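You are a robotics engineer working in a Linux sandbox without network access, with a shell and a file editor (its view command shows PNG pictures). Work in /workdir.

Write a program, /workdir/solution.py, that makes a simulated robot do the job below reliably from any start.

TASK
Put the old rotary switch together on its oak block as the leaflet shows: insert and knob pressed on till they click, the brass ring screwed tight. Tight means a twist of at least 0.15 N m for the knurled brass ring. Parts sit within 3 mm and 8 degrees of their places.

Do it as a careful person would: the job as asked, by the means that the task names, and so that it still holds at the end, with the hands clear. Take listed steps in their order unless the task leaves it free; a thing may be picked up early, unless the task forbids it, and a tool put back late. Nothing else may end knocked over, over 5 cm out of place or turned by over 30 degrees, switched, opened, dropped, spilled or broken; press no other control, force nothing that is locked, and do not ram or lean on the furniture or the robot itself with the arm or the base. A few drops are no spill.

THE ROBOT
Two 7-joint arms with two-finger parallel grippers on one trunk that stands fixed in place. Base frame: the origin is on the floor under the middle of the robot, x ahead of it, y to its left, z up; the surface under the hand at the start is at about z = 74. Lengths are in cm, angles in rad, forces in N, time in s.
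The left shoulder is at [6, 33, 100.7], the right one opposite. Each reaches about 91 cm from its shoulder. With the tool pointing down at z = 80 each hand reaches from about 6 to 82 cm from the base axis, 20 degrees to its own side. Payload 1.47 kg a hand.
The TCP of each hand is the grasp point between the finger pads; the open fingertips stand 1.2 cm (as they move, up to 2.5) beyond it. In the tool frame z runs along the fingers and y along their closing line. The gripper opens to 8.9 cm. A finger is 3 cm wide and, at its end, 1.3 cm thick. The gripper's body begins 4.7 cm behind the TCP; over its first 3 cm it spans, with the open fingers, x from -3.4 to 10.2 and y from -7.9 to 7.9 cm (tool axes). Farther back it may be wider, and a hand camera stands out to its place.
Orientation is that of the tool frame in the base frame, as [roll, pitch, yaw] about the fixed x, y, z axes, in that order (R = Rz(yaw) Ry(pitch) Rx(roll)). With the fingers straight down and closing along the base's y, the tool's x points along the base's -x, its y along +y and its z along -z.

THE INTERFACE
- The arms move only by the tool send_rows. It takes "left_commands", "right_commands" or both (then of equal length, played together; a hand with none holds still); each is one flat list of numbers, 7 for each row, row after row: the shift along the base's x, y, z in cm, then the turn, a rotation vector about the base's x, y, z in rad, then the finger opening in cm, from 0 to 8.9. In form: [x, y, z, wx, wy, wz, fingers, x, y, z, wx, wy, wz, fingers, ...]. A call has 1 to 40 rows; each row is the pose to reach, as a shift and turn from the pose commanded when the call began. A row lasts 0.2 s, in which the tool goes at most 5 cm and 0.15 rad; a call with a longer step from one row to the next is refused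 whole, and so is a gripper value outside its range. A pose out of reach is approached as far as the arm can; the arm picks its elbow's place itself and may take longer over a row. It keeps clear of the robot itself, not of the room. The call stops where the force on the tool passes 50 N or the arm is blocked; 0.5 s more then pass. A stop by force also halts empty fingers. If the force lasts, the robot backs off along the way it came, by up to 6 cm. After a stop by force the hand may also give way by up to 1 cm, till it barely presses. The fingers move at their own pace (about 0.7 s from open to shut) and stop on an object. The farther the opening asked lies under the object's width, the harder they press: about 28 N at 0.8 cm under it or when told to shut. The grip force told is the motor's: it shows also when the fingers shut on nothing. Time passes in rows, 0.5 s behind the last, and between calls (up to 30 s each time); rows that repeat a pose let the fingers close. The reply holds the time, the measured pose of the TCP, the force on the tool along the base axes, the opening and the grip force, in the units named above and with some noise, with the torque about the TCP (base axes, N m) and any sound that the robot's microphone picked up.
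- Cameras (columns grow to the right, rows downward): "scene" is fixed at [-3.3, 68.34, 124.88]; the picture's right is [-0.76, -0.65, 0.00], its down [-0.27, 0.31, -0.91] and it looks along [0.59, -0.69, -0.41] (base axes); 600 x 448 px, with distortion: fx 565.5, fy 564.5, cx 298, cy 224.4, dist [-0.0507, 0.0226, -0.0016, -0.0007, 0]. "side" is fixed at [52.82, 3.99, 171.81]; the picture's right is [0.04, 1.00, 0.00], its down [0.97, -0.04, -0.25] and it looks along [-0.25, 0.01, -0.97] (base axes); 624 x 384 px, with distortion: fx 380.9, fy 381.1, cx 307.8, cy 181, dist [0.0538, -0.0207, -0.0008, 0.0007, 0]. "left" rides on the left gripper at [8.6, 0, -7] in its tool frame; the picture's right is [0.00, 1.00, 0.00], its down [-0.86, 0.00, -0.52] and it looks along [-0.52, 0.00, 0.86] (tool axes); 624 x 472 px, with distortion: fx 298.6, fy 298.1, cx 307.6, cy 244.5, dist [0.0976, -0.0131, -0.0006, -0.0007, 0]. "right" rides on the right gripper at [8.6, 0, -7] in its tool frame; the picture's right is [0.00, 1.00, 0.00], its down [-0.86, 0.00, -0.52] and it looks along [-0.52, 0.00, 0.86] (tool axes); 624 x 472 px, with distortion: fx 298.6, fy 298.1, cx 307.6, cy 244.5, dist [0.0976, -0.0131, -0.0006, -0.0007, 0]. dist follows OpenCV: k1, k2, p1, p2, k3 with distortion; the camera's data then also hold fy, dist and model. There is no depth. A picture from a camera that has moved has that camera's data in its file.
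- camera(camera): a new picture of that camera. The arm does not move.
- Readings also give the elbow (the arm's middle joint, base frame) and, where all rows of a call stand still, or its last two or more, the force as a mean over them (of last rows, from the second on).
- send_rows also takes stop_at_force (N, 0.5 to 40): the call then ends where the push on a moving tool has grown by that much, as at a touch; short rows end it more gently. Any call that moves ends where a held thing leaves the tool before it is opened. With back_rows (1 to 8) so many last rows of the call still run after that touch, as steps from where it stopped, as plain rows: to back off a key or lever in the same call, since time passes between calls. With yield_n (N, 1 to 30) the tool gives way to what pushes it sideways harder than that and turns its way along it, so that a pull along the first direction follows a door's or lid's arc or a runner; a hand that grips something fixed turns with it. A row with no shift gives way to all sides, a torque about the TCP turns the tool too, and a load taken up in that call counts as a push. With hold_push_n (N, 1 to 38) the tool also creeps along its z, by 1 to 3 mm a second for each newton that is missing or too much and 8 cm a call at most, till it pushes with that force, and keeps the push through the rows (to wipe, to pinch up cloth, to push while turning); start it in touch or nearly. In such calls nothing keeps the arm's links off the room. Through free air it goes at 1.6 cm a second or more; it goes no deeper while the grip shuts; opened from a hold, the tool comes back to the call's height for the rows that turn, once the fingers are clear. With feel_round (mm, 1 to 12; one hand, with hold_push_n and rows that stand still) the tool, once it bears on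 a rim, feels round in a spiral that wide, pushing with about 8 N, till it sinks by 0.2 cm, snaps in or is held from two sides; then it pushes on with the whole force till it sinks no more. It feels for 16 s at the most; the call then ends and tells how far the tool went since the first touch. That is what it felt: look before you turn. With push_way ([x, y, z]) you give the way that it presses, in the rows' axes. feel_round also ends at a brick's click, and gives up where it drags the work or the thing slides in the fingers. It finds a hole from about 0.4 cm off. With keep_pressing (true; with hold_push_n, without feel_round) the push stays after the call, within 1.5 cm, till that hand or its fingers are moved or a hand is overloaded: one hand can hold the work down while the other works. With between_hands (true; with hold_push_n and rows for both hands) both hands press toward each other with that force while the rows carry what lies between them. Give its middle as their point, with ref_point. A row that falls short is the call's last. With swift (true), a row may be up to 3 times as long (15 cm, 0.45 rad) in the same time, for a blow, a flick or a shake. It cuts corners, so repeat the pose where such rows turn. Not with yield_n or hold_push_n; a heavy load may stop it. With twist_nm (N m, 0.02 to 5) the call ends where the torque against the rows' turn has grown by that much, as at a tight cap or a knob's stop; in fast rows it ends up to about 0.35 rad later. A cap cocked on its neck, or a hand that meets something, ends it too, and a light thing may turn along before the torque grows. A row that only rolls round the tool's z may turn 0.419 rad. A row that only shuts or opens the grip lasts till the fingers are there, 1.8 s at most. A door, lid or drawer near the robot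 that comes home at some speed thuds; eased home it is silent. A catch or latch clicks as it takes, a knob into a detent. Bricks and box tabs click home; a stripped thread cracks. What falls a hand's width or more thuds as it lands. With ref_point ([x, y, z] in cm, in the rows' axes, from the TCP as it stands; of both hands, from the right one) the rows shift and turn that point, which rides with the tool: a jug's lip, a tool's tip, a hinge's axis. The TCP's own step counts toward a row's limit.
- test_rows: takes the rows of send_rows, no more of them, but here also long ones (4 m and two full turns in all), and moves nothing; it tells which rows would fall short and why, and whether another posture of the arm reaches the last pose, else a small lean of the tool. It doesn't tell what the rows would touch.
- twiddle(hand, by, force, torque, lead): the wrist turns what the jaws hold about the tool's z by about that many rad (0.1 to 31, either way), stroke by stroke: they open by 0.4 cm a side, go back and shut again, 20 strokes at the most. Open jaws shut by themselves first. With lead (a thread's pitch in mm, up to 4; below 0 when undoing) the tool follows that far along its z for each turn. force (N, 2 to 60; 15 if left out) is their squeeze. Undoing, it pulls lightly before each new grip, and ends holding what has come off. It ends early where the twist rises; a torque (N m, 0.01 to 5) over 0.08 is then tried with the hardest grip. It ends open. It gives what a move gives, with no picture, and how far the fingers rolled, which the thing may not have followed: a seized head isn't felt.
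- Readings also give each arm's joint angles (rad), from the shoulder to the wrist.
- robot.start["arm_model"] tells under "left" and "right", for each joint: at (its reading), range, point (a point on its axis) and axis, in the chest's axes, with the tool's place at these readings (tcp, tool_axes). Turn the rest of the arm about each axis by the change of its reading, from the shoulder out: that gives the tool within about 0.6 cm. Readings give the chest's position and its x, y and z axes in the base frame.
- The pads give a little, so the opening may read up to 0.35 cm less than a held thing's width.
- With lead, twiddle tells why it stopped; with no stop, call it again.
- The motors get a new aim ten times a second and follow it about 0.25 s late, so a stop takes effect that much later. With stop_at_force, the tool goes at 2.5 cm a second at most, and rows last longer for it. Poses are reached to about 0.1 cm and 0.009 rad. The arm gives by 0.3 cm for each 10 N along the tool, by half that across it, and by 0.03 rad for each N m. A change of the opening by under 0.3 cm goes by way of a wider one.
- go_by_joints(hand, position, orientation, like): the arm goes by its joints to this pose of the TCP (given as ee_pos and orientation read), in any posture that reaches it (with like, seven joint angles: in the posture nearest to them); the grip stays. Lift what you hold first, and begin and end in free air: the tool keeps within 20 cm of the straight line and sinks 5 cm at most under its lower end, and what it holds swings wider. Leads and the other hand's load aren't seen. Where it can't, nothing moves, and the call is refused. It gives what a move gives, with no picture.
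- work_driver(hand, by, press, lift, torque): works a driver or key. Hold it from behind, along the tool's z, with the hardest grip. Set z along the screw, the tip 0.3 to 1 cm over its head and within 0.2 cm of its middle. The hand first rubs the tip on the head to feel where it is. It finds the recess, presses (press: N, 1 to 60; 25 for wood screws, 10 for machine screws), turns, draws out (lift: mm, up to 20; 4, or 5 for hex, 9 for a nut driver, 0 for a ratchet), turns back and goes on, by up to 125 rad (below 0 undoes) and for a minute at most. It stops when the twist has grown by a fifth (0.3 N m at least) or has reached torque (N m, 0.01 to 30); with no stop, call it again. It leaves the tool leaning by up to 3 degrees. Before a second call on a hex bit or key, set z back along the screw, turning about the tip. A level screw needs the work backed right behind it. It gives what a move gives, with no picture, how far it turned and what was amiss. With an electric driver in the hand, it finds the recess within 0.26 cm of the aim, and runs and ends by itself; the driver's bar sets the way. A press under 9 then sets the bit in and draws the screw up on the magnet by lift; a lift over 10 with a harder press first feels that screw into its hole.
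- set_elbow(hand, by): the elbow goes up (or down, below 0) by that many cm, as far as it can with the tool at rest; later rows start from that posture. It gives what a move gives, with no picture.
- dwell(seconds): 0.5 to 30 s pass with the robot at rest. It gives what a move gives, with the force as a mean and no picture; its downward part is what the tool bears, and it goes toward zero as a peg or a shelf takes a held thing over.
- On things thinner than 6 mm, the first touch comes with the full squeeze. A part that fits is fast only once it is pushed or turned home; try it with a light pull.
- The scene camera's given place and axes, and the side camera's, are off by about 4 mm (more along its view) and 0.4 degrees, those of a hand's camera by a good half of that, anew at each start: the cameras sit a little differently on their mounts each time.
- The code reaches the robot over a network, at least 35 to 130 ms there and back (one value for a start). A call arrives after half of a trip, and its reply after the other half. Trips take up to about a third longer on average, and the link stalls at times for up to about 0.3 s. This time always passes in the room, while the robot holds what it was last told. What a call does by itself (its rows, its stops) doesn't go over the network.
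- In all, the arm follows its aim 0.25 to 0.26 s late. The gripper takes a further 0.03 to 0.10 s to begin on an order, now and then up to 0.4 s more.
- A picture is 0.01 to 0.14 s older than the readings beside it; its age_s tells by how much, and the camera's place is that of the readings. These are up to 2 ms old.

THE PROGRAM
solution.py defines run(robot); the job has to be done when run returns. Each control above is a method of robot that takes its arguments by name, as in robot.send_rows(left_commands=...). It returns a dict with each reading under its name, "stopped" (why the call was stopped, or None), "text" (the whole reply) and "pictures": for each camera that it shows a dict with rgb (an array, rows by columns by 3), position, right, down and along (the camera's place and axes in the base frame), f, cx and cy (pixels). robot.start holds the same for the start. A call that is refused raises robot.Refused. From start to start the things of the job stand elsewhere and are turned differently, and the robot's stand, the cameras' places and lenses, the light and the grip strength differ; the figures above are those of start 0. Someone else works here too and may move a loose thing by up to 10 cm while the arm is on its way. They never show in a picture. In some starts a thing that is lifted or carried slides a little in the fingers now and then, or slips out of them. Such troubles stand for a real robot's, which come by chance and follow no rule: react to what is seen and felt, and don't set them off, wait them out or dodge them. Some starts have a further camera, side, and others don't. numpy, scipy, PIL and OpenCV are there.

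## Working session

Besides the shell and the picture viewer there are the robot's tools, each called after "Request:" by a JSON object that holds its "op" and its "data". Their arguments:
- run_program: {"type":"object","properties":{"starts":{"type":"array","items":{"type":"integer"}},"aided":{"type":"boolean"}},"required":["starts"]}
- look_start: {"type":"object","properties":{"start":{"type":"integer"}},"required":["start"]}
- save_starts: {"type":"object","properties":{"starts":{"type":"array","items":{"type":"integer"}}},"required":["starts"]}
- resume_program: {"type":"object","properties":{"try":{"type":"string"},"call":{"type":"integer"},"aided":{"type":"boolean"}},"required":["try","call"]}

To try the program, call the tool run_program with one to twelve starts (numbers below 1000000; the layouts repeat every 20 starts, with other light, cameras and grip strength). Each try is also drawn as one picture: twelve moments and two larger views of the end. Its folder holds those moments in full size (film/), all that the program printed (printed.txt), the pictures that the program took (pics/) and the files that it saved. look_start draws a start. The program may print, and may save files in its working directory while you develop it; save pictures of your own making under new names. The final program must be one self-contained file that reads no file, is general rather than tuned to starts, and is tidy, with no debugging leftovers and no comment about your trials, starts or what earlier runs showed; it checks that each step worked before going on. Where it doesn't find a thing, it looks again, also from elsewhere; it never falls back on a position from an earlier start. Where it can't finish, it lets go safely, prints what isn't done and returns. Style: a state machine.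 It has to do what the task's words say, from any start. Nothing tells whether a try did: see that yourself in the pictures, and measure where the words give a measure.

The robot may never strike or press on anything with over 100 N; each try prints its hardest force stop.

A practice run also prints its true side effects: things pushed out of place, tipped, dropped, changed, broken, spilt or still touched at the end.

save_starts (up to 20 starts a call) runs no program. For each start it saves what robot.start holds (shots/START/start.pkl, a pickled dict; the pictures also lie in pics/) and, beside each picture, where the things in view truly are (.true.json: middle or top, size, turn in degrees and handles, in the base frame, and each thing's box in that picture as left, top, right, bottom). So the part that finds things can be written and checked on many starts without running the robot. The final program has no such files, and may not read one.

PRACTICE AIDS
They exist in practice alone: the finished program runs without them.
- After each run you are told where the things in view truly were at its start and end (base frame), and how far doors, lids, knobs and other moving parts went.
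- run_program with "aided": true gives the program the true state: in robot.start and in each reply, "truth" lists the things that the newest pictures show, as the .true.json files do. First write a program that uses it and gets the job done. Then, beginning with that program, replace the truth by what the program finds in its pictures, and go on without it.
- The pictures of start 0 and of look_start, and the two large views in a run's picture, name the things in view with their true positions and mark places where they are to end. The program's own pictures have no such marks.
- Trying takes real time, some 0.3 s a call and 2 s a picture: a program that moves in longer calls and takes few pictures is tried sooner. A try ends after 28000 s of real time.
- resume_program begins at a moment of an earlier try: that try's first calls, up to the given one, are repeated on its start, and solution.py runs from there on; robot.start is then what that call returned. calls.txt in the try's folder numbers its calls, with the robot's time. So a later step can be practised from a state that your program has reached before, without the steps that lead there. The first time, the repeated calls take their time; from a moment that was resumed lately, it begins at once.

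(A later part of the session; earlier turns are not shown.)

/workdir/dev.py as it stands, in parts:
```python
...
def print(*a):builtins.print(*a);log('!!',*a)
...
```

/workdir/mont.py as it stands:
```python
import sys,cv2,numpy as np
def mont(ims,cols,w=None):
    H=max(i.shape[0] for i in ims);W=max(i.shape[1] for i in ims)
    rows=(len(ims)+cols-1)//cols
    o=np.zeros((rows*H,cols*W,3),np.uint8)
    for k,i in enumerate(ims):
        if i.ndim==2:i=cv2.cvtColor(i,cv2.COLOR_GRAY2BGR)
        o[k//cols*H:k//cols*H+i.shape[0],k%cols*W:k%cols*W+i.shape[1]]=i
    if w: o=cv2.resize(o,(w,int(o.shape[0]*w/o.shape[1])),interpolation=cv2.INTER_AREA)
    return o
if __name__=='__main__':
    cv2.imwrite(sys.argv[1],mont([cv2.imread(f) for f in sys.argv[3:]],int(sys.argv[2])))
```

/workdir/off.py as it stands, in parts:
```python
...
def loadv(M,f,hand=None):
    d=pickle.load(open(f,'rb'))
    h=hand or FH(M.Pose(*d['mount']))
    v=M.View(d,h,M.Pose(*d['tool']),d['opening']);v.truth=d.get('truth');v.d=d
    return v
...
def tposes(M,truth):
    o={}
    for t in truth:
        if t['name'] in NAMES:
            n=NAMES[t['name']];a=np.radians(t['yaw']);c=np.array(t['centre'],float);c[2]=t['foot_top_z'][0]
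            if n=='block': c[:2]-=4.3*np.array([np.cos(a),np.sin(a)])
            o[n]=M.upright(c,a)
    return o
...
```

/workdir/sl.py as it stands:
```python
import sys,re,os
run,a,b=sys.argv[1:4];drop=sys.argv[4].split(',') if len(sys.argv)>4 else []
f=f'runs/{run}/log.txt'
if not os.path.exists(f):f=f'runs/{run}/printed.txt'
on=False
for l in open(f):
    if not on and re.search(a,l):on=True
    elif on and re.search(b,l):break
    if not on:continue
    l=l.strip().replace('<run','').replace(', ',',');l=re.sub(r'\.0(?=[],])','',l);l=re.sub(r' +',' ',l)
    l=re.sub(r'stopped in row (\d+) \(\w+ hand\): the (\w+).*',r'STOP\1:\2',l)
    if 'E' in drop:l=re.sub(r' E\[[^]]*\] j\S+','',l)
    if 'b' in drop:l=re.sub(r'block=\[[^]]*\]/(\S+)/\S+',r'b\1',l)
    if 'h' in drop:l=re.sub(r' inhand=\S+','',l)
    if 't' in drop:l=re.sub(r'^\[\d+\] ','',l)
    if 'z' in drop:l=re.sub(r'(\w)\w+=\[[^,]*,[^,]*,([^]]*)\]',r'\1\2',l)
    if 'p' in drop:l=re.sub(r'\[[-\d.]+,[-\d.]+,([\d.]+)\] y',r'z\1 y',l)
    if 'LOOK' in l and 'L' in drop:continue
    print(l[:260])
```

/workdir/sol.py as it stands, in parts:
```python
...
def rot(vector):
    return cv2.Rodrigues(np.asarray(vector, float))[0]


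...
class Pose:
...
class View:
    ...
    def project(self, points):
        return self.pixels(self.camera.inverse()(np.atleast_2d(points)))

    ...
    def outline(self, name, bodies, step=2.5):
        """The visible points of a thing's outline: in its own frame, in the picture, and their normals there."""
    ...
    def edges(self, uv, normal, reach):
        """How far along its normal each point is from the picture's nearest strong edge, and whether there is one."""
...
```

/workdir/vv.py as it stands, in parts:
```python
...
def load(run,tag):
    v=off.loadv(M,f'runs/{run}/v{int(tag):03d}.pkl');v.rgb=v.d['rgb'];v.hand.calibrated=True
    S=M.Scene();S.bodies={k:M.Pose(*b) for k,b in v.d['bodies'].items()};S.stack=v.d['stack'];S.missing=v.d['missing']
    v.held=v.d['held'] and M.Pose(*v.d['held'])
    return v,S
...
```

View /workdir/tmp/g.png

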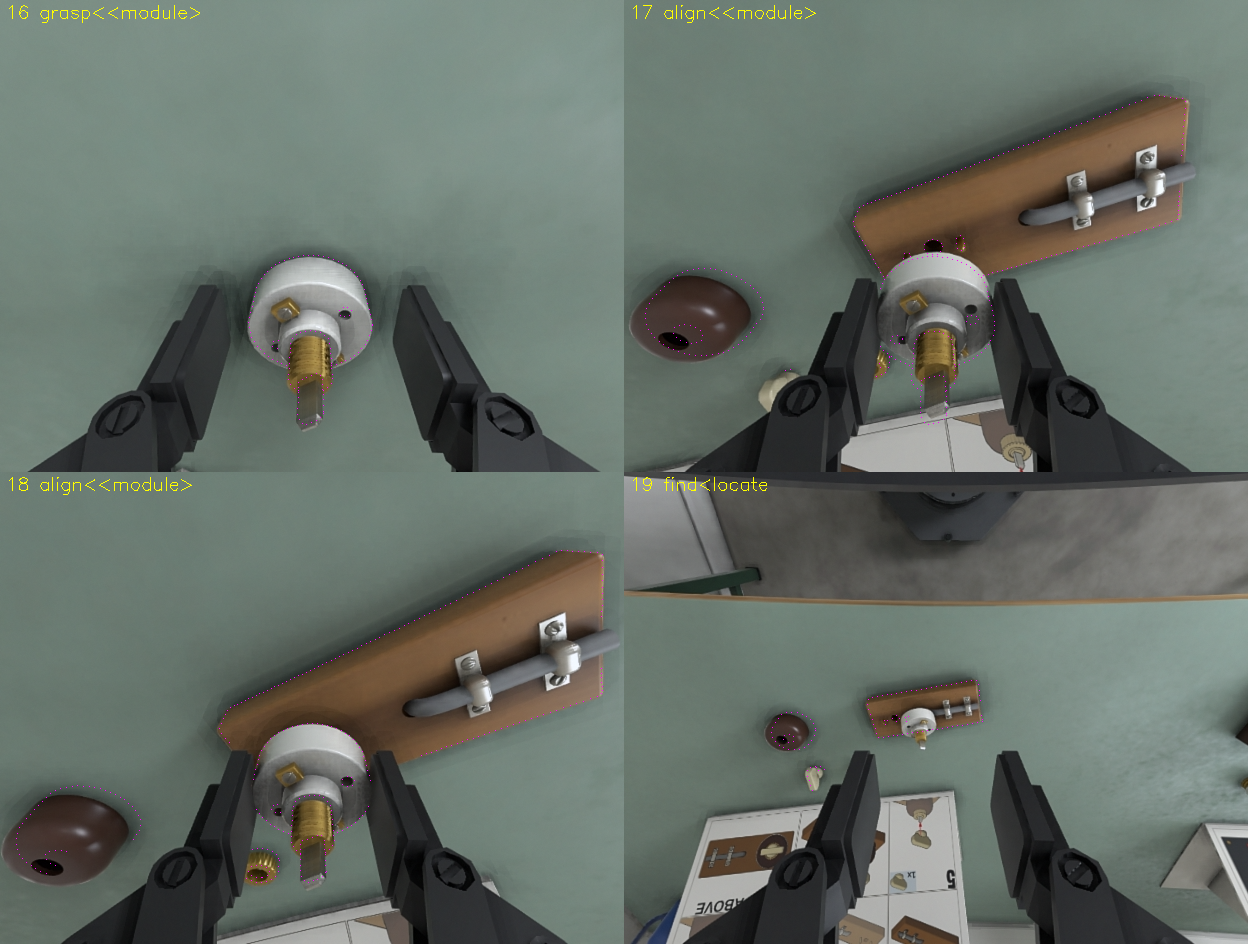

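```bash
cd /workdir && cat off.py && cat > t11.py <<'E'
import sys,numpy as np,cv2,sol as M,vv
from mont import mont
run=sys.argv[1];ims=[]
v0,S0=vv.load(run,sys.argv[2])
for t in sys.argv[2:]:
    v,S=vv.load(run,t);B={'block':S0.bodies['block']}
    if v.held:B[v.d['step']]=v.tool@v.held
    pts,uv,n=v.outline('block',B,6);off,seen=v.edges(uv,n,6)
    im=cv2.resize(np.ascontiguousarray(v.rgb[:330,200:,::-1]),None,fx=3,fy=3,interpolation=cv2.INTER_CUBIC)
    for q,o,nn,s in zip(uv,off,n,seen):
        a=(q+.5-(200,0))*3-.5
        cv2.circle(im,tuple(np.round(a).astype(int).tolist()),1,(255,0,255),-1)
        if s:cv2.line(im,tuple(np.round(a).astype(int).tolist()),tuple(np.round(a+nn*o*3).astype(int).tolist()),(0,255,255),1)
    ims.append(im);print(v.f,v.centre,v.dist)
cv2.imwrite('tmp/g.png',mont(ims,1,None))
E
python t11.py 038_start206 17
```

```text
import pickle,glob,sys,os
import numpy as np,cv2
from mont import mont
class FH:
    def __init__(s,m): s.mount=m;s.calibrated=False
def loadv(M,f,hand=None):
    d=pickle.load(open(f,'rb'))
    h=hand or FH(M.Pose(*d['mount']))
    v=M.View(d,h,M.Pose(*d['tool']),d['opening']);v.truth=d.get('truth');v.d=d
    return v
NAMES={'oak switch block':'block','porcelain switch insert':'insert','round switch cover':'cover','knurled brass ring':'ring','cream wing knob':'knob'}
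def tposes(M,truth):
    o={}
    for t in truth:
        if t['name'] in NAMES:
            n=NAMES[t['name']];a=np.radians(t['yaw']);c=np.array(t['centre'],float);c[2]=t['foot_top_z'][0]
            if n=='block': c[:2]-=4.3*np.array([np.cos(a),np.sin(a)])
            o[n]=M.upright(c,a)
    return o
def draw(v,names,B,n=450,pad=16):
    u=np.vstack([v.outline(k,B)[1] for k in names])
    if not len(u): return np.zeros((n,n,3),np.uint8)
    lo=u.min(0);hi=u.max(0);m=(lo+hi)/2;k=n/((hi-lo).max()+pad)
    A=np.array([[k,0,n/2-k*m[0]],[0,k,n/2-k*m[1]]])
    im=cv2.warpAffine(np.ascontiguousarray(v.rgb[...,::-1]),A,(n,n),flags=cv2.INTER_CUBIC)
    for q in u: cv2.circle(im,tuple(np.round((A@[*q,1])*8).astype(int).tolist()),9,(255,0,255),-1,cv2.LINE_AA,3)
    return im
[298.6 298.1] [307.6 244.5] [ 0.0976 -0.0131 -0.0006 -0.0007  0.    ]
```

View /workdir/tmp/g.png

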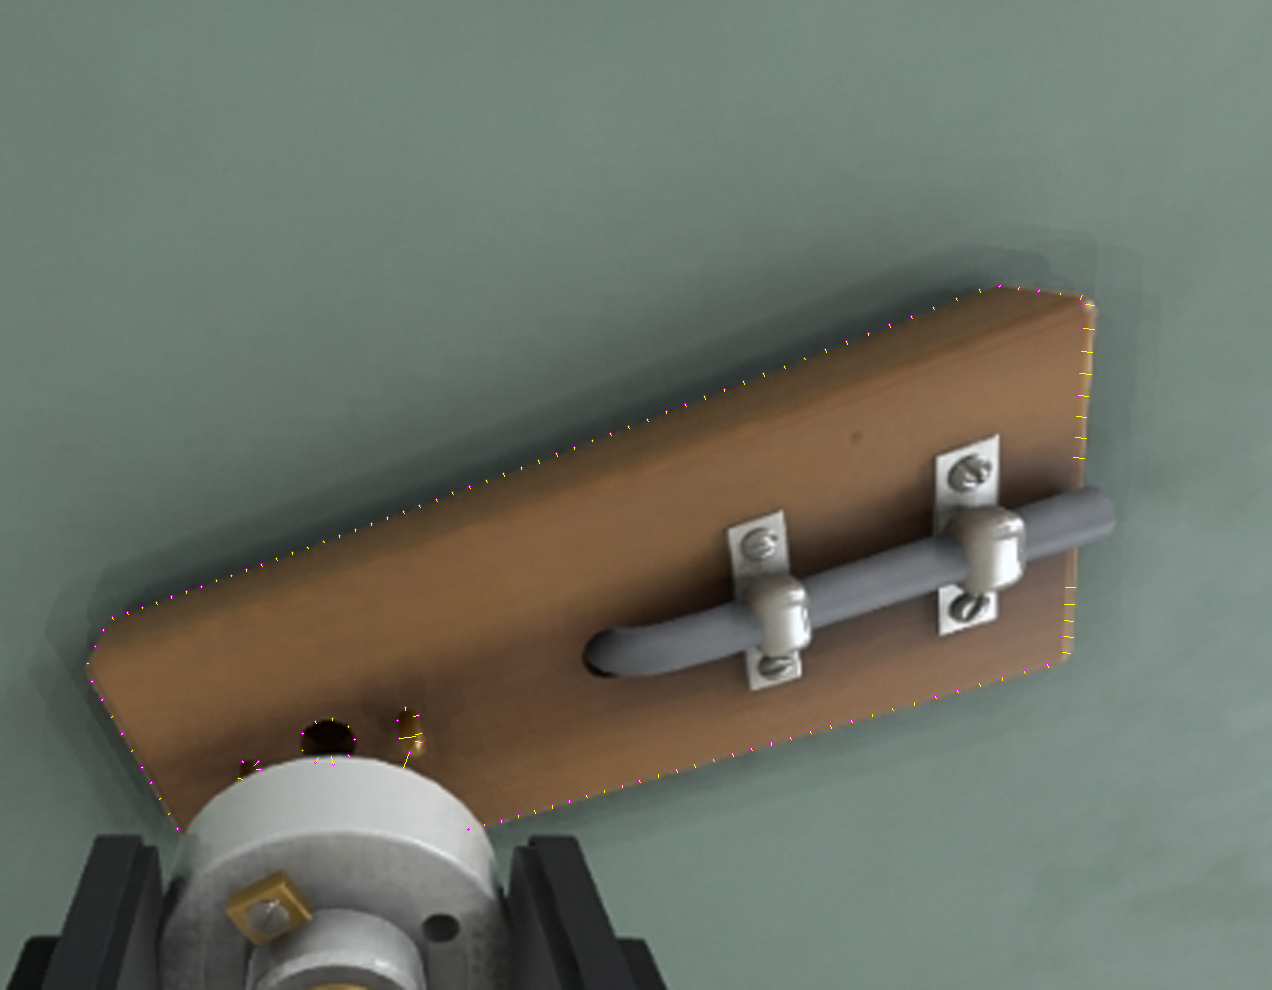

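```bash
cd /workdir && cat > t12.py <<'E'
import sys,glob,pickle,numpy as np,cv2,sol as M,vv,off
rows=[]
for d in sorted(glob.glob('runs/038_*')+glob.glob('runs/036_*')+glob.glob('runs/034_*')):
    run=d[5:];fs=sorted(glob.glob(d+'/v*.pkl'));D=[]
    for f in fs[:30]:
        x=pickle.load(open(f,'rb'))
        if x['step']!='insert':break
        D.append((f,x))
    cal=[i for i,(f,x) in enumerate(D) if 'calibrate' in x['who']][:4]
    if not cal or cal[-1]+1>=len(D):continue
    ref=D[cal[-1]+1][1];P=M.Pose(*ref['bodies']['block']);mount=M.Pose(*ref['mount'])
    size=[t.get('size') for t in ref['truth'] if 'block' in t['name']]
    out=[]
    for f,x in D[cal[0]:]:
        if x['hand']!=ref['hand'] or not('calibrate' in x['who'] or 'align' in x['who']):continue
        v=off.loadv(M,f,off.FH(mount));B={'block':P}
        if x['held']:B['insert']=v.tool@M.Pose(*x['held'])
        pts,uv,n=v.outline('block',B,2);o,seen=v.edges(uv,n,6)
        for nm,sel in (('far',(pts[:,0]>11.6)&(abs(pts[:,1])<2.6)),('near',(pts[:,0]<-3.2)&(abs(pts[:,1])<2.6))):
            sel&=seen
            if sel.sum()>8:
                g=((v.project(P(pts[sel]+(0.01,0,0)))-uv[sel])*n[sel]).sum(1)/0.01
                r=np.linalg.norm((uv[sel]-v.centre)/v.f,axis=1).mean()
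                rad=((uv[sel]-v.centre)*n[sel]).sum(1)/np.linalg.norm(uv[sel]-v.centre,axis=1)
                rows.append((nm=='far',r,np.median(o[sel]/g),np.median(o[sel]*np.sign(rad)),np.median(pts[sel,2]),'align' in x['who'],np.mean(abs(rad))))
    print(run,size,v.f,v.dist)
R=np.array(rows,float)
for far in (1,0):
  for top in (0,1):
    for lo,hi in ((0,.3),(.3,.5),(.5,.7),(.7,.85),(.85,1),(1,1.4)):
        s=(R[:,0]==far)&(R[:,1]>=lo)&(R[:,1]<hi)&((R[:,4]>1)==top)
        if s.sum():print('far' if far else 'near','top' if top else 'bottom',lo,hi,s.sum(),'cm',R[s,2].mean().round(3),R[s,2].std().round(3),'px radial',R[s,3].mean().round(2),R[s,3].std().round(2))
E
python t12.py 2>&1 | tail -42
```

```text
034_start101 [[15.4, 5.8, 3.1]] [298.6 298.1] [ 0.0976 -0.0131 -0.0006 -0.0007  0.    ]
034_start103 [[15.4, 5.8, 3.1]] [298.6 298.1] [ 0.0976 -0.0131 -0.0006 -0.0007  0.    ]
034_start108 [[15.4, 5.8, 3.1]] [298.6 298.1] [ 0.0976 -0.0131 -0.0006 -0.0007  0.    ]
034_start109 [[15.4, 5.8, 3.1]] [298.6 298.1] [ 0.0976 -0.0131 -0.0006 -0.0007  0.    ]
034_start110 [[15.4, 5.8, 3.1]] [298.6 298.1] [ 0.0976 -0.0131 -0.0006 -0.0007  0.    ]
034_start112 [[15.4, 5.8, 3.1]] [298.6 298.1] [ 0.0976 -0.0131 -0.0006 -0.0007  0.    ]
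034_start115 [[15.4, 5.8, 3.1]] [298.6 298.1] [ 0.0976 -0.0131 -0.0006 -0.0007  0.    ]
034_start116 [[15.4, 5.8, 3.1]] [298.6 298.1] [ 0.0976 -0.0131 -0.0006 -0.0007  0.    ]
034_start117 [[15.4, 5.8, 3.1]] [298.6 298.1] [ 0.0976 -0.0131 -0.0006 -0.0007  0.    ]
034_start118 [[15.4, 5.8, 3.1]] [298.6 298.1] [ 0.0976 -0.0131 -0.0006 -0.0007  0.    ]
034_start119 [[15.4, 5.8, 3.1]] [298.6 298.1] [ 0.0976 -0.0131 -0.0006 -0.0007  0.    ]
036_start120 [[15.4, 5.8, 3.1]] [298.6 298.1] [ 0.0976 -0.0131 -0.0006 -0.0007  0.    ]
036_start121 [[15.4, 5.8, 3.1]] [298.6 298.1] [ 0.0976 -0.0131 -0.0006 -0.0007  0.    ]
036_start123 [[15.4, 5.8, 3.1]] [298.6 298.1] [ 0.0976 -0.0131 -0.0006 -0.0007  0.    ]
036_start128 [[15.4, 5.8, 3.1]] [298.6 298.1] [ 0.0976 -0.0131 -0.0006 -0.0007  0.    ]
036_start129 [[15.4, 5.8, 3.1]] [298.6 298.1] [ 0.0976 -0.0131 -0.0006 -0.0007  0.    ]
036_start130 [[15.4, 5.8, 3.1]] [298.6 298.1] [ 0.0976 -0.0131 -0.0006 -0.0007  0.    ]
036_start132 [[15.4, 5.8, 3.1]] [298.6 298.1] [ 0.0976 -0.0131 -0.0006 -0.0007  0.    ]
036_start135 [[15.4, 5.8, 3.1]] [298.6 298.1] [ 0.0976 -0.0131 -0.0006 -0.0007  0.    ]
036_start136 [[15.4, 5.8, 3.1]] [298.6 298.1] [ 0.0976 -0.0131 -0.0006 -0.0007  0.    ]
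036_start137 [[15.4, 5.8, 3.1]] [298.6 298.1] [ 0.0976 -0.0131 -0.0006 -0.0007  0.    ]
036_start138 [[15.4, 5.8, 3.1]] [298.6 298.1] [ 0.0976 -0.0131 -0.0006 -0.0007  0.    ]
036_start139 [[15.4, 5.8, 3.1]] [298.6 298.1] [ 0.0976 -0.0131 -0.0006 -0.0007  0.    ]
038_start201 [[15.4, 5.8, 3.1]] [298.6 298.1] [ 0.0976 -0.0131 -0.0006 -0.0007  0.    ]
038_start202 [[15.4, 5.8, 3.1]] [298.6 298.1] [ 0.0976 -0.0131 -0.0006 -0.0007  0.    ]
038_start206 [[15.4, 5.8, 3.1]] [298.6 298.1] [ 0.0976 -0.0131 -0.0006 -0.0007  0.    ]
038_start207 [[15.4, 5.8, 3.1]] [298.6 298.1] [ 0.0976 -0.0131 -0.0006 -0.0007  0.    ]
038_start208 [[15.4, 5.8, 3.1]] [298.6 298.1] [ 0.0976 -0.0131 -0.0006 -0.0007  0.    ]
038_start209 [[15.4, 5.8, 3.1]] [298.6 298.1] [ 0.0976 -0.0131 -0.0006 -0.0007  0.    ]
038_start210 [[15.4, 5.8, 3.1]] [298.6 298.1] [ 0.0976 -0.0131 -0.0006 -0.0007  0.    ]
far bottom 0.5 0.7 18 cm 0.008 0.015 px radial 0.18 0.33
far top 0 0.3 13 cm -0.006 0.051 px radial 0.04 0.37
far top 0.3 0.5 52 cm 0.008 0.092 px radial 0.08 1.11
far top 0.5 0.7 55 cm 0.013 0.035 px radial 0.2 0.52
far top 0.7 0.85 19 cm 0.025 0.059 px radial 0.37 0.92
far top 0.85 1 12 cm 0.02 0.062 px radial 0.48 1.8
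far top 1 1.4 4 cm 0.006 0.094 px radial 0.02 3.43
near bottom 0 0.3 39 cm 0.004 0.031 px radial -0.07 0.56
near bottom 0.5 0.7 2 cm 0.027 0.013 px radial -0.56 0.27
near top 0 0.3 123 cm -0.025 0.046 px radial 0.41 0.76
near top 0.3 0.5 5 cm -0.009 0.013 px radial 0.17 0.24
near top 0.5 0.7 1 cm -0.043 0.0 px radial 0.87 0.0
```

```bash
cd /workdir && cat > t13.py <<'E'
import sys,glob,pickle,numpy as np,cv2,sol as M,vv,off
from scipy.optimize import least_squares
np.set_printoptions(precision=3,suppress=True,linewidth=200)
for d in sorted(glob.glob('runs/038_*')+glob.glob('runs/036_*')[:6]):
    run=d[5:];fs=sorted(glob.glob(d+'/v*.pkl'));D=[]
    for f in fs[:30]:
        x=pickle.load(open(f,'rb'))
        if x['step']!='insert':break
        D.append((f,x))
    cal=[i for i,(f,x) in enumerate(D) if 'calibrate' in x['who']][:4]
    if not cal or cal[-1]+1>=len(D):continue
    ref=D[cal[-1]+1][1];P=M.Pose(*ref['bodies']['block']);mount=M.Pose(*ref['mount']);Ms=[]
    T=off.tposes(M,ref['truth'])['block']
    for f,x in D[cal[0]:]:
        if x['hand']!=ref['hand'] or not('calibrate' in x['who'] or 'align' in x['who']):continue
        if np.linalg.norm(off.tposes(M,x['truth'])['block'].p-T.p)>0.05:continue
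        v=off.loadv(M,f,off.FH(mount));B={'block':P}
        if x['held']:B['insert']=v.tool@M.Pose(*x['held'])
        pts,uv,n=v.outline('block',B,2.5);o,seen=v.edges(uv,n,5)
        Ms.append((v,pts[seen],(uv+o[:,None]*n)[seen],n[seen],'align' in x['who']))
    f0,d0=Ms[0][0].f.copy(),Ms[0][0].dist.copy()
    def res(q,parts=False):
        q=np.r_[q,np.zeros(13-len(q))];b=M.Pose(P.p+(q[0],q[1],0),M.rot((0,0,q[2]))@P.R);m=mount@M.Pose(q[3:6],M.rot(q[6:9]));out=[]
        for v,p,t,n,al in Ms:
            v.hand.mount=m;v.f=f0*(1+q[9]);v.dist=d0+(q[10],0,0,0,0)
            out.append(((v.project(b(p))+q[11:13]*100-t)*n).sum(1))
        return out if parts else np.concatenate(out)
    print(run,'as is ',np.array([np.percentile(abs(r),90) for r in res([],True)]))
    for k in (9,10,11,13):
        s=least_squares(res,np.zeros(k),loss='cauchy',f_scale=.5,x_scale=np.r_[.1,.1,.01,.1,.1,.1,.01,.01,.01,.01,.01,.01,.01][:k])
        print('   ',k,round(s.cost),np.array([np.percentile(abs(r),90) for r in res(s.x,True)]).round(1),s.x[:2],s.x[3:6],s.x[6:])
E
python t13.py 2>&1 | cut -c1-200
```

```text
036_start120 as is  [0.389 1.03  0.374 0.497 1.339]
    9 68 [0.4 1.2 0.7 0.5 0.4] [-0.015 -0.007] [-0.392 -0.083  0.001] [-0.003  0.018 -0.013]
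    10 67 [0.5 1.1 0.7 0.5 0.4] [-0.023 -0.013] [-0.442 -0.106 -0.243] [-0.004  0.02  -0.015  0.013]
    11 64 [0.4 0.9 0.6 0.5 0.5] [-0.027  0.002] [-0.413 -0.106 -0.466] [-0.004  0.018 -0.016  0.021  0.026]
    13 61 [0.4 0.8 0.6 0.5 0.4] [-0.025  0.004] [-0.433 -0.071 -0.637] [-0.007  0.016 -0.014  0.028  0.033 -0.01   0.013]
036_start121 as is  [0.637 0.533 0.539 0.638]
    9 51 [0.6 0.6 0.6 0.6] [-0.019 -0.031] [-0.232  0.029 -0.006] [ 0.001  0.011 -0.019]
    10 51 [0.6 0.6 0.6 0.6] [-0.025 -0.028] [-0.224  0.016  0.086] [ 0.001  0.011 -0.018 -0.005]
    11 50 [0.6 0.6 0.5 0.6] [-0.03  -0.022] [-0.211  0.019 -0.008] [ 0.001  0.01  -0.017 -0.003  0.016]
    13 48 [0.6 0.5 0.4 0.6] [-0.034 -0.032] [-0.225  0.014 -0.008] [ 0.005  0.005 -0.018 -0.002  0.025 -0.018 -0.013]
036_start128 as is  [4.609 3.49  3.047 4.229]
    9 91 [1.4 1.3 1.3 0.9] [-0.016 -0.007] [-0.134 -0.177 -0.321] [-0.007 -0.008  0.01 ]
    10 90 [1.5 1.3 1.3 0.9] [-0.018 -0.001] [-0.129 -0.183 -1.109] [-0.008 -0.008  0.011  0.038]
    11 89 [1.6 0.9 1.3 1. ] [-0.021 -0.002] [-0.094 -0.178 -1.357] [-0.008 -0.009  0.01   0.047  0.037]
    13 88 [1.5 1.  1.3 1. ] [-0.014  0.001] [-0.223 -0.192 -1.425] [-0.009 -0.015  0.009  0.049  0.058 -0.036  0.001]
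036_start136 as is  [0.665 0.65  0.512 0.527 3.575 2.584]
    9 102 [1.3 0.6 0.5 0.5 1.8 0.4] [-0.003  0.018] [-0.067  0.087 -0.022] [ 0.004  0.002 -0.006]
    10 100 [2.2 0.9 0.6 0.6 1.  0.8] [0.005 0.043] [-0.091  0.1    0.13 ] [ 0.005  0.003 -0.012 -0.01 ]
    11 100 [2.2 0.9 0.6 0.6 1.  0.8] [0.005 0.04 ] [-0.082  0.1    0.166] [ 0.005  0.002 -0.011 -0.011 -0.003]
    13 91 [2.1 0.7 0.6 0.5 1.1 0.6] [0.007 0.039] [-0.101  0.084  0.287] [ 0.011 -0.006 -0.006 -0.018  0.004 -0.03  -0.021]
036_start137 as is  [0.794 0.66  0.626 0.412 0.792 1.05 ]
    9 80 [0.8 0.6 0.6 0.4 0.6 0.8] [0.001 0.007] [ 0.053 -0.013  0.012] [-0.001 -0.002  0.005]
    10 77 [0.8 0.7 0.6 0.4 0.6 0.5] [-0.001  0.008] [ 0.054 -0.012  0.132] [-0.    -0.003  0.003 -0.008]
    11 75 [0.7 0.7 0.6 0.4 0.6 0.6] [-0.002  0.008] [ 0.032 -0.012  0.013] [-0.    -0.002  0.002 -0.002  0.008]
    13 75 [0.7 0.8 0.5 0.4 0.6 0.6] [-0.009  0.005] [ 0.034 -0.012  0.   ] [-0.002 -0.004  0.003 -0.002  0.012 -0.008  0.004]
036_start138 as is  [0.724 0.539 0.595 0.762 0.94 ]
    9 74 [0.5 0.6 0.6 0.8 0.8] [0.01  0.006] [-0.07   0.036  0.01 ] [ 0.002  0.003 -0.004]
    10 73 [0.5 0.6 0.6 0.8 0.8] [0.01  0.004] [-0.085  0.043  0.091] [ 0.002  0.004 -0.004 -0.005]
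    11 69 [0.5 0.6 0.6 0.8 0.7] [ 0.001 -0.003] [-0.064  0.039 -0.194] [ 0.002  0.003 -0.002  0.007  0.02 ]
    13 66 [0.4 0.5 0.6 0.7 0.8] [-0.002  0.001] [-0.064  0.011 -0.274] [-0.002 -0.002  0.002  0.012  0.015 -0.014  0.008]
038_start201 as is  [0.415 0.392 0.499 0.417 1.303 1.174]
    9 58 [0.4 0.4 0.5 0.5 0.4 0.8] [0.013 0.024] [ 0.249 -0.029  0.019] [-0.001 -0.011  0.018]
    10 52 [0.4 0.5 0.7 0.4 0.4 0.4] [0.002 0.021] [ 0.209 -0.011  0.183] [-0.001 -0.009  0.018 -0.01 ]
    11 50 [0.4 0.5 0.6 0.4 0.4 0.3] [0.001 0.024] [ 0.244 -0.009  0.054] [-0.001 -0.011  0.02  -0.005  0.01 ]
    13 49 [0.4 0.4 0.7 0.4 0.4 0.3] [-0.002  0.026] [ 0.235 -0.007  0.066] [-0.001 -0.009  0.018 -0.006  0.012  0.005  0.001]
038_start202 as is  [0.617 0.567 0.582 0.654 0.784 1.615 1.093]
    9 103 [0.5 0.5 0.5 0.7 0.7 0.8 1. ] [ 0.001 -0.008] [-0.146  0.013  0.008] [ 0.001  0.007 -0.004]
    10 101 [0.5 0.5 0.5 0.7 0.6 0.8 1. ] [ 0.    -0.014] [-0.131 -0.004  0.087] [-0.     0.006 -0.002 -0.005]
    11 100 [0.6 0.5 0.5 0.8 0.6 0.8 0.9] [-0.002 -0.019] [-0.124 -0.002  0.006] [-0.     0.006 -0.002 -0.002  0.006]
    13 98 [0.7 0.5 0.5 0.6 0.6 0.8 0.8] [-0.003 -0.018] [-0.114 -0.001  0.078] [-0.001  0.009 -0.006 -0.006  0.005  0.013  0.003]
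038_start206 as is  [0.303 0.764 0.46  0.486 3.163 1.972]
    9 79 [0.4 0.9 0.5 0.5 1.8 0.8] [0.009 0.006] [-0.019 -0.148  0.044] [-0.007  0.001 -0.003]
    10 75 [0.6 0.8 0.5 0.5 1.  1.5] [0.009 0.005] [-0.085 -0.139  0.218] [-0.006  0.004 -0.003 -0.009]
    11 73 [0.4 0.9 0.6 0.5 0.7 1.3] [0.007 0.002] [-0.05  -0.138  0.048] [-0.006  0.002 -0.002 -0.002  0.012]
    13 68 [0.3 0.6 0.6 0.5 0.5 0.6] [ 0.003 -0.003] [-0.088 -0.141  0.1  ] [ 0.005  0.003 -0.    -0.004  0.016 -0.005 -0.033]
038_start207 as is  [0.491 0.762 0.882 1.128 0.895 1.398]
    9 100 [0.6 0.6 0.9 1.1 0.6 0.8] [ 0.011 -0.008] [-0.15  -0.087 -0.001] [-0.004  0.007 -0.007]
    10 97 [0.8 0.6 0.8 1.1 0.6 0.4] [ 0.006 -0.014] [-0.185 -0.088  0.11 ] [-0.004  0.009 -0.005 -0.007]
    11 95 [0.7 0.7 0.7 1.1 0.6 0.4] [-0.001 -0.019] [-0.164 -0.083 -0.066] [-0.004  0.008 -0.006  0.     0.014]
    13 88 [0.6 0.5 0.7 1.1 0.4 0.4] [-0.005 -0.015] [-0.159 -0.113 -0.01 ] [ 0.005  0.009 -0.002 -0.003  0.017  0.004 -0.034]
038_start208 as is  [0.334 0.398 0.481 0.562 1.165 1.514]
    9 64 [0.5 0.4 0.5 0.7 0.7 0.7] [-0.004  0.011] [0.044 0.014 0.04 ] [ 0.    -0.002 -0.004]
    10 61 [0.5 0.4 0.4 0.6 0.8 0.4] [-0.003  0.003] [0.004 0.014 0.254] [ 0.    -0.    -0.003 -0.012]
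    11 59 [0.5 0.5 0.4 0.6 0.7 0.5] [-0.014  0.001] [0.036 0.027 0.029] [ 0.001 -0.001 -0.001 -0.003  0.015]
    13 57 [0.5 0.5 0.4 0.6 0.7 0.4] [-0.019  0.008] [ 0.041 -0.021  0.1  ] [ 0.003 -0.003  0.003 -0.005  0.008 -0.004 -0.014]
038_start209 as is  [0.678 0.579 0.357 0.968 1.5   1.482]
    9 96 [0.6 0.9 0.5 0.9 0.7 0.9] [ 0.016 -0.027] [ 0.302 -0.166  0.051] [-0.007 -0.014  0.015]
    10 96 [0.5 1.  0.5 0.9 0.7 1. ] [ 0.017 -0.027] [ 0.313 -0.168  0.132] [-0.007 -0.015  0.017 -0.004]
    11 93 [0.6 1.  0.4 0.9 0.6 0.8] [ 0.03  -0.028] [ 0.33  -0.168 -0.092] [-0.007 -0.015  0.021  0.004  0.018]
    13 90 [0.5 0.8 0.5 1.  0.7 0.8] [ 0.043 -0.04 ] [ 0.348 -0.242 -0.084] [ 0.002 -0.021  0.029  0.005  0.003 -0.017 -0.038]
038_start210 as is  [0.534 0.67  0.897 0.993]
    9 64 [0.5 0.6 1.1 0.8] [0.042 0.192] [-0.356  0.005 -0.   ] [-0.     0.017 -0.028]
    10 60 [0.5 0.7 1.1 0.5] [0.047 0.151] [-0.274 -0.005 -0.37 ] [-0.001  0.012 -0.021  0.019]
    11 60 [0.5 0.7 1.1 0.5] [0.052 0.16 ] [-0.301 -0.025 -0.261] [-0.002  0.014 -0.023  0.015 -0.015]
    13 56 [0.5 0.6 0.9 0.5] [0.058 0.158] [-0.324 -0.04  -0.353] [ 0.     0.003 -0.025  0.019  0.006 -0.039 -0.007]
```

```bash
cd /workdir && python sl.py 038_start208 '== TIGHTEN' '== GRASP knob' E,t,b,h,p,L 2>/dev/null | grep -v -E 'swing|SEE|LOCATE' | sed -E 's/ insert=\S+//; s/ring=\[[^]]*,([0-9.]+)\]/r\1/; s/ g[0-9]+//' | head -100 | cut -c1-150
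```

```text
== TIGHTEN screw clicks 1 turns 5.75
r roll<grip_ring z81.41 y-41 F[0.6,0.4,0.4] Tz-0.01 o3.85 b50 r78.7/-112/0
r move<grip_ring z81.63 y-41 F[0.7,-0.5,0.1] Tz-0.03 o3.85 b50 r78.7/-112/0
r grip<grip_ring z81.63 y-41 F[-0.4,-1.2,0.5] Tz-0.04 o2.56 b51 r78.7/-113/0
r press<tighten z81.21 y-41 F[-8.5,-6.4,23.7] Tz-0.02 o2.53 b51 r78.7/-116/0
r roll<tighten z81.21 y-47 F[-6.8,-4,22.2] Tz0.06 o2.53 b50 r78.7/-122/0
r roll<tighten z81.21 y-52 F[-6,-4.9,22] Tz0.05 o2.53 b50 r78.7/-127/0
r roll<tighten z81.2 y-58 F[-6.3,-5.2,21.6] Tz0.06 o2.53 b50 r78.7/-133/0
r roll<tighten z81.2 y-64 F[-6.1,-4.6,21] Tz0.05 o2.53 b50 r78.7/-139/0
r roll<tighten z81.2 y-69 F[-5.7,-4,23.4] Tz0.09 o2.53 b50 r78.7/-144/0
r roll<tighten z81.2 y-75 F[-4.9,-3.7,20.5] Tz0.1 o2.53 b50 r78.7/-150/0
r roll<tighten z81.2 y-81 F[-6.6,-3.3,22.8] Tz0.13 o2.53 b50 r78.7/-156/0
r roll<tighten z81.19 y-86 F[-5.3,-1.3,21.3] Tz0.07 o2.53 b50 r78.7/-161/0
r roll<tighten z81.19 y-92 F[-7.1,-0.9,22.7] Tz0.1 o2.53 b50 r78.7/-167/0
r roll<tighten z81.19 y-98 F[-5.2,-1.6,21.4] Tz0.09 o2.53 b50 r78.7/-173/0
r roll<tighten z81.19 y-104 F[-4.1,-3.4,21.9] Tz0.09 o2.53 b50 r78.7/-179/0
r roll<tighten z81.19 y-109 F[-3.3,-2.6,21.9] Tz0.09 o2.53 b50 r78.7/176/0
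r roll<tighten z81.2 y-115 F[-5.8,-1.7,22] Tz0.08 o2.53 b50 r78.7/170/0
r roll<tighten z81.2 y-121 F[-6,-0.2,21.9] Tz0.1 o2.53 b50 r78.7/164/0
r roll<tighten z81.2 y-127 F[-4.3,-2.9,22.7] Tz0.14 o2.53 b50 r78.7/159/0
r roll<tighten z81.2 y-132 F[-4.2,0.3,21.4] Tz0.16 o2.53 b50 r78.7/153/0
r roll<tighten z81.21 y-138 F[-4.3,-0.8,22.7] Tz0.16 o2.53 b50 r78.7/147/0
r roll<tighten z81.21 y-144 F[-1.8,-1.9,21] Tz0.15 o2.53 b50 r78.7/141/0
r roll<tighten z81.22 y-149 F[-4.8,0.4,23.9] Tz0.18 o2.53 b50 r78.7/136/0
r roll<tighten z81.22 y-155 F[-3.9,-0.4,20.7] Tz0.17 o2.53 b50 r78.7/131/0
r roll<tighten z81.21 y-161 F[-4.4,-0.9,24.2] Tz0.24 o2.53 b50 r78.7/125/0
r roll<tighten z81.22 y-167 F[-3.2,0.2,21.3] Tz0.21 o2.53 b50 r78.7/119/0
r roll<tighten z81.21 y-172 F[-4.1,-0.3,20.9] Tz0.23 o2.53 b50 r78.7/114/0
r roll<tighten z81.21 y-178 F[-3.2,-2.5,24] Tz0.25 o2.53 b50 r78.7/108/0
r press<release_ring z81.21 y-179 F[2.1,1.3,3] Tz-0.05 o2.53 b49 r78.7/108/0
r grip<release_ring z81.15 y-179 F[0.3,0.7,0.3] Tz0.03 o3.83 b49 r78.7/107/0
r move<rise z86.07 y-179 F[1.2,-0.5,0.6] Tz-0.03 o3.83 b49 r78.7/107/0
== PROVE screw clicks 1 turns 6.25
r move<grip_ring z81.58 y-41 F[1,-0.4,0.3] Tz0.01 o3.83 b49 r78.7/107/0
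r move<grip_ring z81.59 y-41 F[-0.7,-0.3,-0.8] Tz-0.04 o3.83 b49 r78.7/107/0
r grip<grip_ring z81.59 y-41 F[-0.1,0,0] Tz-0.01 o2.61 b49 r78.7/107/0
r press<prove z81.37 y-41 F[-4.4,-1.6,9.9] Tz-0.01 o2.61 b49 r78.7/107/0
r roll<prove z81.28 y-43 F[-3.7,-1,10] Tz0.02 o2.61 b49 r78.7/107/0
r press<release_ring z81.28 y-43 F[-0.4,-0.2,0.1] Tz0.05 o2.61 b49 r78.7/107/0
r grip<release_ring z81.28 y-43 F[-0.2,0.2,1.2] Tz-0.02 o3.81 b49 r78.7/107/0
r move<rise z86 y-43 F[0,-0.1,0.5] Tz0.02 o3.81 b49 r78.7/107/0
== PROVE screw clicks 1 turns 6.25
r move<grip_ring z81.66 y-55 F[0,0.7,0.5] Tz0.0 o3.81 b49 r78.7/107/0
r move<grip_ring z81.66 y-55 F[-0.4,0.1,-0.7] Tz0.04 o3.81 b49 r78.7/107/0
r grip<grip_ring z81.67 y-55 F[0.4,-0.2,0.2] Tz0.02 o2.53 b49 r78.7/107/0
r press<prove z81.45 y-55 F[-4,-1.8,10.4] Tz-0.1 o2.53 b49 r78.7/107/0
r roll<prove z81.36 y-57 F[-3.2,-1.4,9.9] Tz0.01 o2.53 b49 r78.7/107/0
r roll<prove z81.27 y-60 F[-2.4,-4,9.8] Tz0.1 o2.53 b49 r78.7/107/0
r press<release_ring z81.27 y-60 F[0.4,0.3,1.2] Tz0.02 o2.53 b49 r78.7/107/0
r grip<release_ring z81.27 y-60 F[0.5,-0.5,0.4] Tz0.04 o3.83 b49 r78.7/107/0
r move<rise z86.04 y-60 F[1.1,0,-0.1] Tz0.02 o3.83 b49 r78.7/107/0
== TIGHTEN screw clicks 1 turns 6.25
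r move<grip_ring z81.56 y-41 F[0.3,1.5,-0.6] Tz0.0 o3.83 b49 r78.7/107/0
r move<grip_ring z81.69 y-41 F[-0.5,0,-0.2] Tz0.05 o3.83 b49 r78.7/107/0
r move<settle z81.56 y-41 F[0,0.4,-0.5] Tz0.03 o3.83 b49 r78.7/107/0
r grip<grip_ring z81.58 y-41 F[-0.5,-0.2,0.1] Tz-0.02 o2.6 b49 r78.7/107/0
r press<tighten z81.2 y-41 F[-7.6,-6.1,22.9] Tz0.02 o2.6 b49 r78.7/107/0
r roll<tighten z81.18 y-46 F[-5.1,-5.4,21.4] Tz0.13 o2.6 b49 r78.7/107/0
r roll<tighten z81.19 y-52 F[-5.3,-4.9,23.8] Tz0.09 o2.54 b48 r78.7/106/0
r roll<tighten z81.19 y-58 F[-4.8,-3.3,20.3] Tz0.17 o2.51 b48 r78.7/106/0
r roll<tighten z81.2 y-63 F[-4.8,-6.9,23.9] Tz0.21 o2.51 b48 r78.7/103/0
r roll<tighten z81.2 y-69 F[-5.2,-4.5,23.6] Tz0.27 o2.51 b48 r78.7/98/0
r roll<tighten z81.2 y-74 F[-4.4,-4.6,21.5] Tz0.25 o2.51 b48 r78.7/94/0
r roll<tighten z81.2 y-81 F[-2.2,-5.1,21.6] Tz0.27 o2.57 b47 r78.7/88/0
r roll<tighten z81.2 y-86 F[-4.1,-3.5,23.6] Tz0.29 o2.57 b47 r78.7/84/0
r press<release_ring z81.21 y-87 F[-0.5,-0.1,3.4] Tz0.0 o2.57 b46 r78.7/83/0
r grip<release_ring z81.16 y-87 F[0.2,-0.4,0.2] Tz0.0 o3.88 b46 r78.7/83/0
r move<rise z86.04 y-87 F[-0.8,0.1,0.5] Tz0.01 o3.88 b46 r78.7/83/0
== PROVE screw clicks 1 turns 6.75
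r move<grip_ring z81.66 y-69 F[-0.4,-0.2,-0.4] Tz0.05 o3.88 b46 r78.7/83/0
r move<grip_ring z81.67 y-69 F[0.4,-0.1,-0.4] Tz-0.01 o3.88 b46 r78.7/83/0
r grip<grip_ring z81.66 y-69 F[-0.4,-0.5,-0.3] Tz-0.02 o2.6 b46 r78.7/83/0
r press<prove z81.54 y-69 F[-2.1,-4.1,7.5] Tz-0.01 o2.6 b46 r78.7/83/0
r roll<prove z81.48 y-71 F[-3,-2.5,9.6] Tz0.01 o2.6 b46 r78.7/83/0
r roll<prove z81.37 y-73 F[-2.8,-1.8,9.2] Tz0.01 o2.57 b46 r78.7/83/0
r roll<prove z81.28 y-76 F[-4.1,-1.3,9.8] Tz-0.05 o2.57 b46 r78.7/83/0
r press<release_ring z81.29 y-76 F[-0.4,-0.1,0.8] Tz-0.03 o2.57 b46 r78.7/83/0
r grip<release_ring z81.19 y-76 F[0.2,0,0.2] Tz0.02 o3.89 b46 r78.7/83/0
r move<rise z86.02 y-76 F[0.7,-0.4,0.7] Tz0.0 o3.89 b46 r78.7/83/0
== PROVE screw clicks 1 turns 6.75
r move<grip_ring z81.68 y-40 F[0.8,0.1,0.1] Tz0.02 o3.89 b46 r78.7/83/0
r move<grip_ring z81.6 y-40 F[-1.3,-0.3,-0.9] Tz-0.04 o3.89 b46 r78.7/83/0
r grip<grip_ring z81.61 y-40 F[0.7,0.1,0.3] Tz-0.01 o2.6 b46 r78.7/83/0
r press<prove z81.5 y-40 F[-3,-2,9.5] Tz-0.01 o2.6 b46 r78.7/83/0
r roll<prove z81.44 y-42 F[-4,-1.8,8.4] Tz0.03 o2.6 b46 r78.7/83/0
r roll<prove z81.33 y-45 F[-3.2,-0.8,10] Tz-0.06 o2.59 b46 r78.7/83/0
r roll<prove z81.22 y-47 F[-3.8,-0.8,13.3] Tz-0.13 o2.59 b46 r78.7/83/0
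r press<release_ring z81.21 y-47 F[0,0.3,0.3] Tz-0.02 o2.59 b46 r78.7/83/0
r grip<release_ring z81.21 y-47 F[-0.6,-1.2,-0.8] Tz-0.01 o3.86 b46 r78.7/83/0
r move<rise z86.01 y-47 F[-0.2,0.2,-0.8] Tz0.01 o3.86 b46 r78.7/83/0
== TIGHTEN screw clicks 1 turns 6.75
r move<grip_ring z81.6 y-40 F[-0.9,0,0.2] Tz0.02 o3.86 b46 r78.7/83/0
r move<grip_ring z81.62 y-40 F[0.4,0.3,-0.1] Tz-0.01 o3.86 b46 r78.7/83/0
r grip<grip_ring z81.62 y-40 F[-0.2,0.1,0.7] Tz0.01 o2.59 b46 r78.7/83/0
r press<tighten z81.22 y-40 F[-7.8,-3.4,22.7] Tz-0.1 o2.59 b46 r78.7/83/0
r roll<tighten z81.19 y-46 F[-5,-6,22.1] Tz0.11 o2.57 b46 r78.7/83/0
r roll<tighten z81.19 y-51 F[-4.9,-5.9,20.6] Tz0.15 o2.52 b46 r78.7/83/0
r roll<tighten z81.19 y-57 F[-4.3,-3.7,23.1] Tz0.2 o2.52 b45 r78.7/81/0
r roll<tighten z81.19 y-62 F[-3.9,-2,18.2] Tz0.27 o2.55 b45 r78.7/77/0
r roll<tighten z81.2 y-68 F[-1.8,-5.5,20] Tz0.25 o2.59 b45 r78.7/77/0
```

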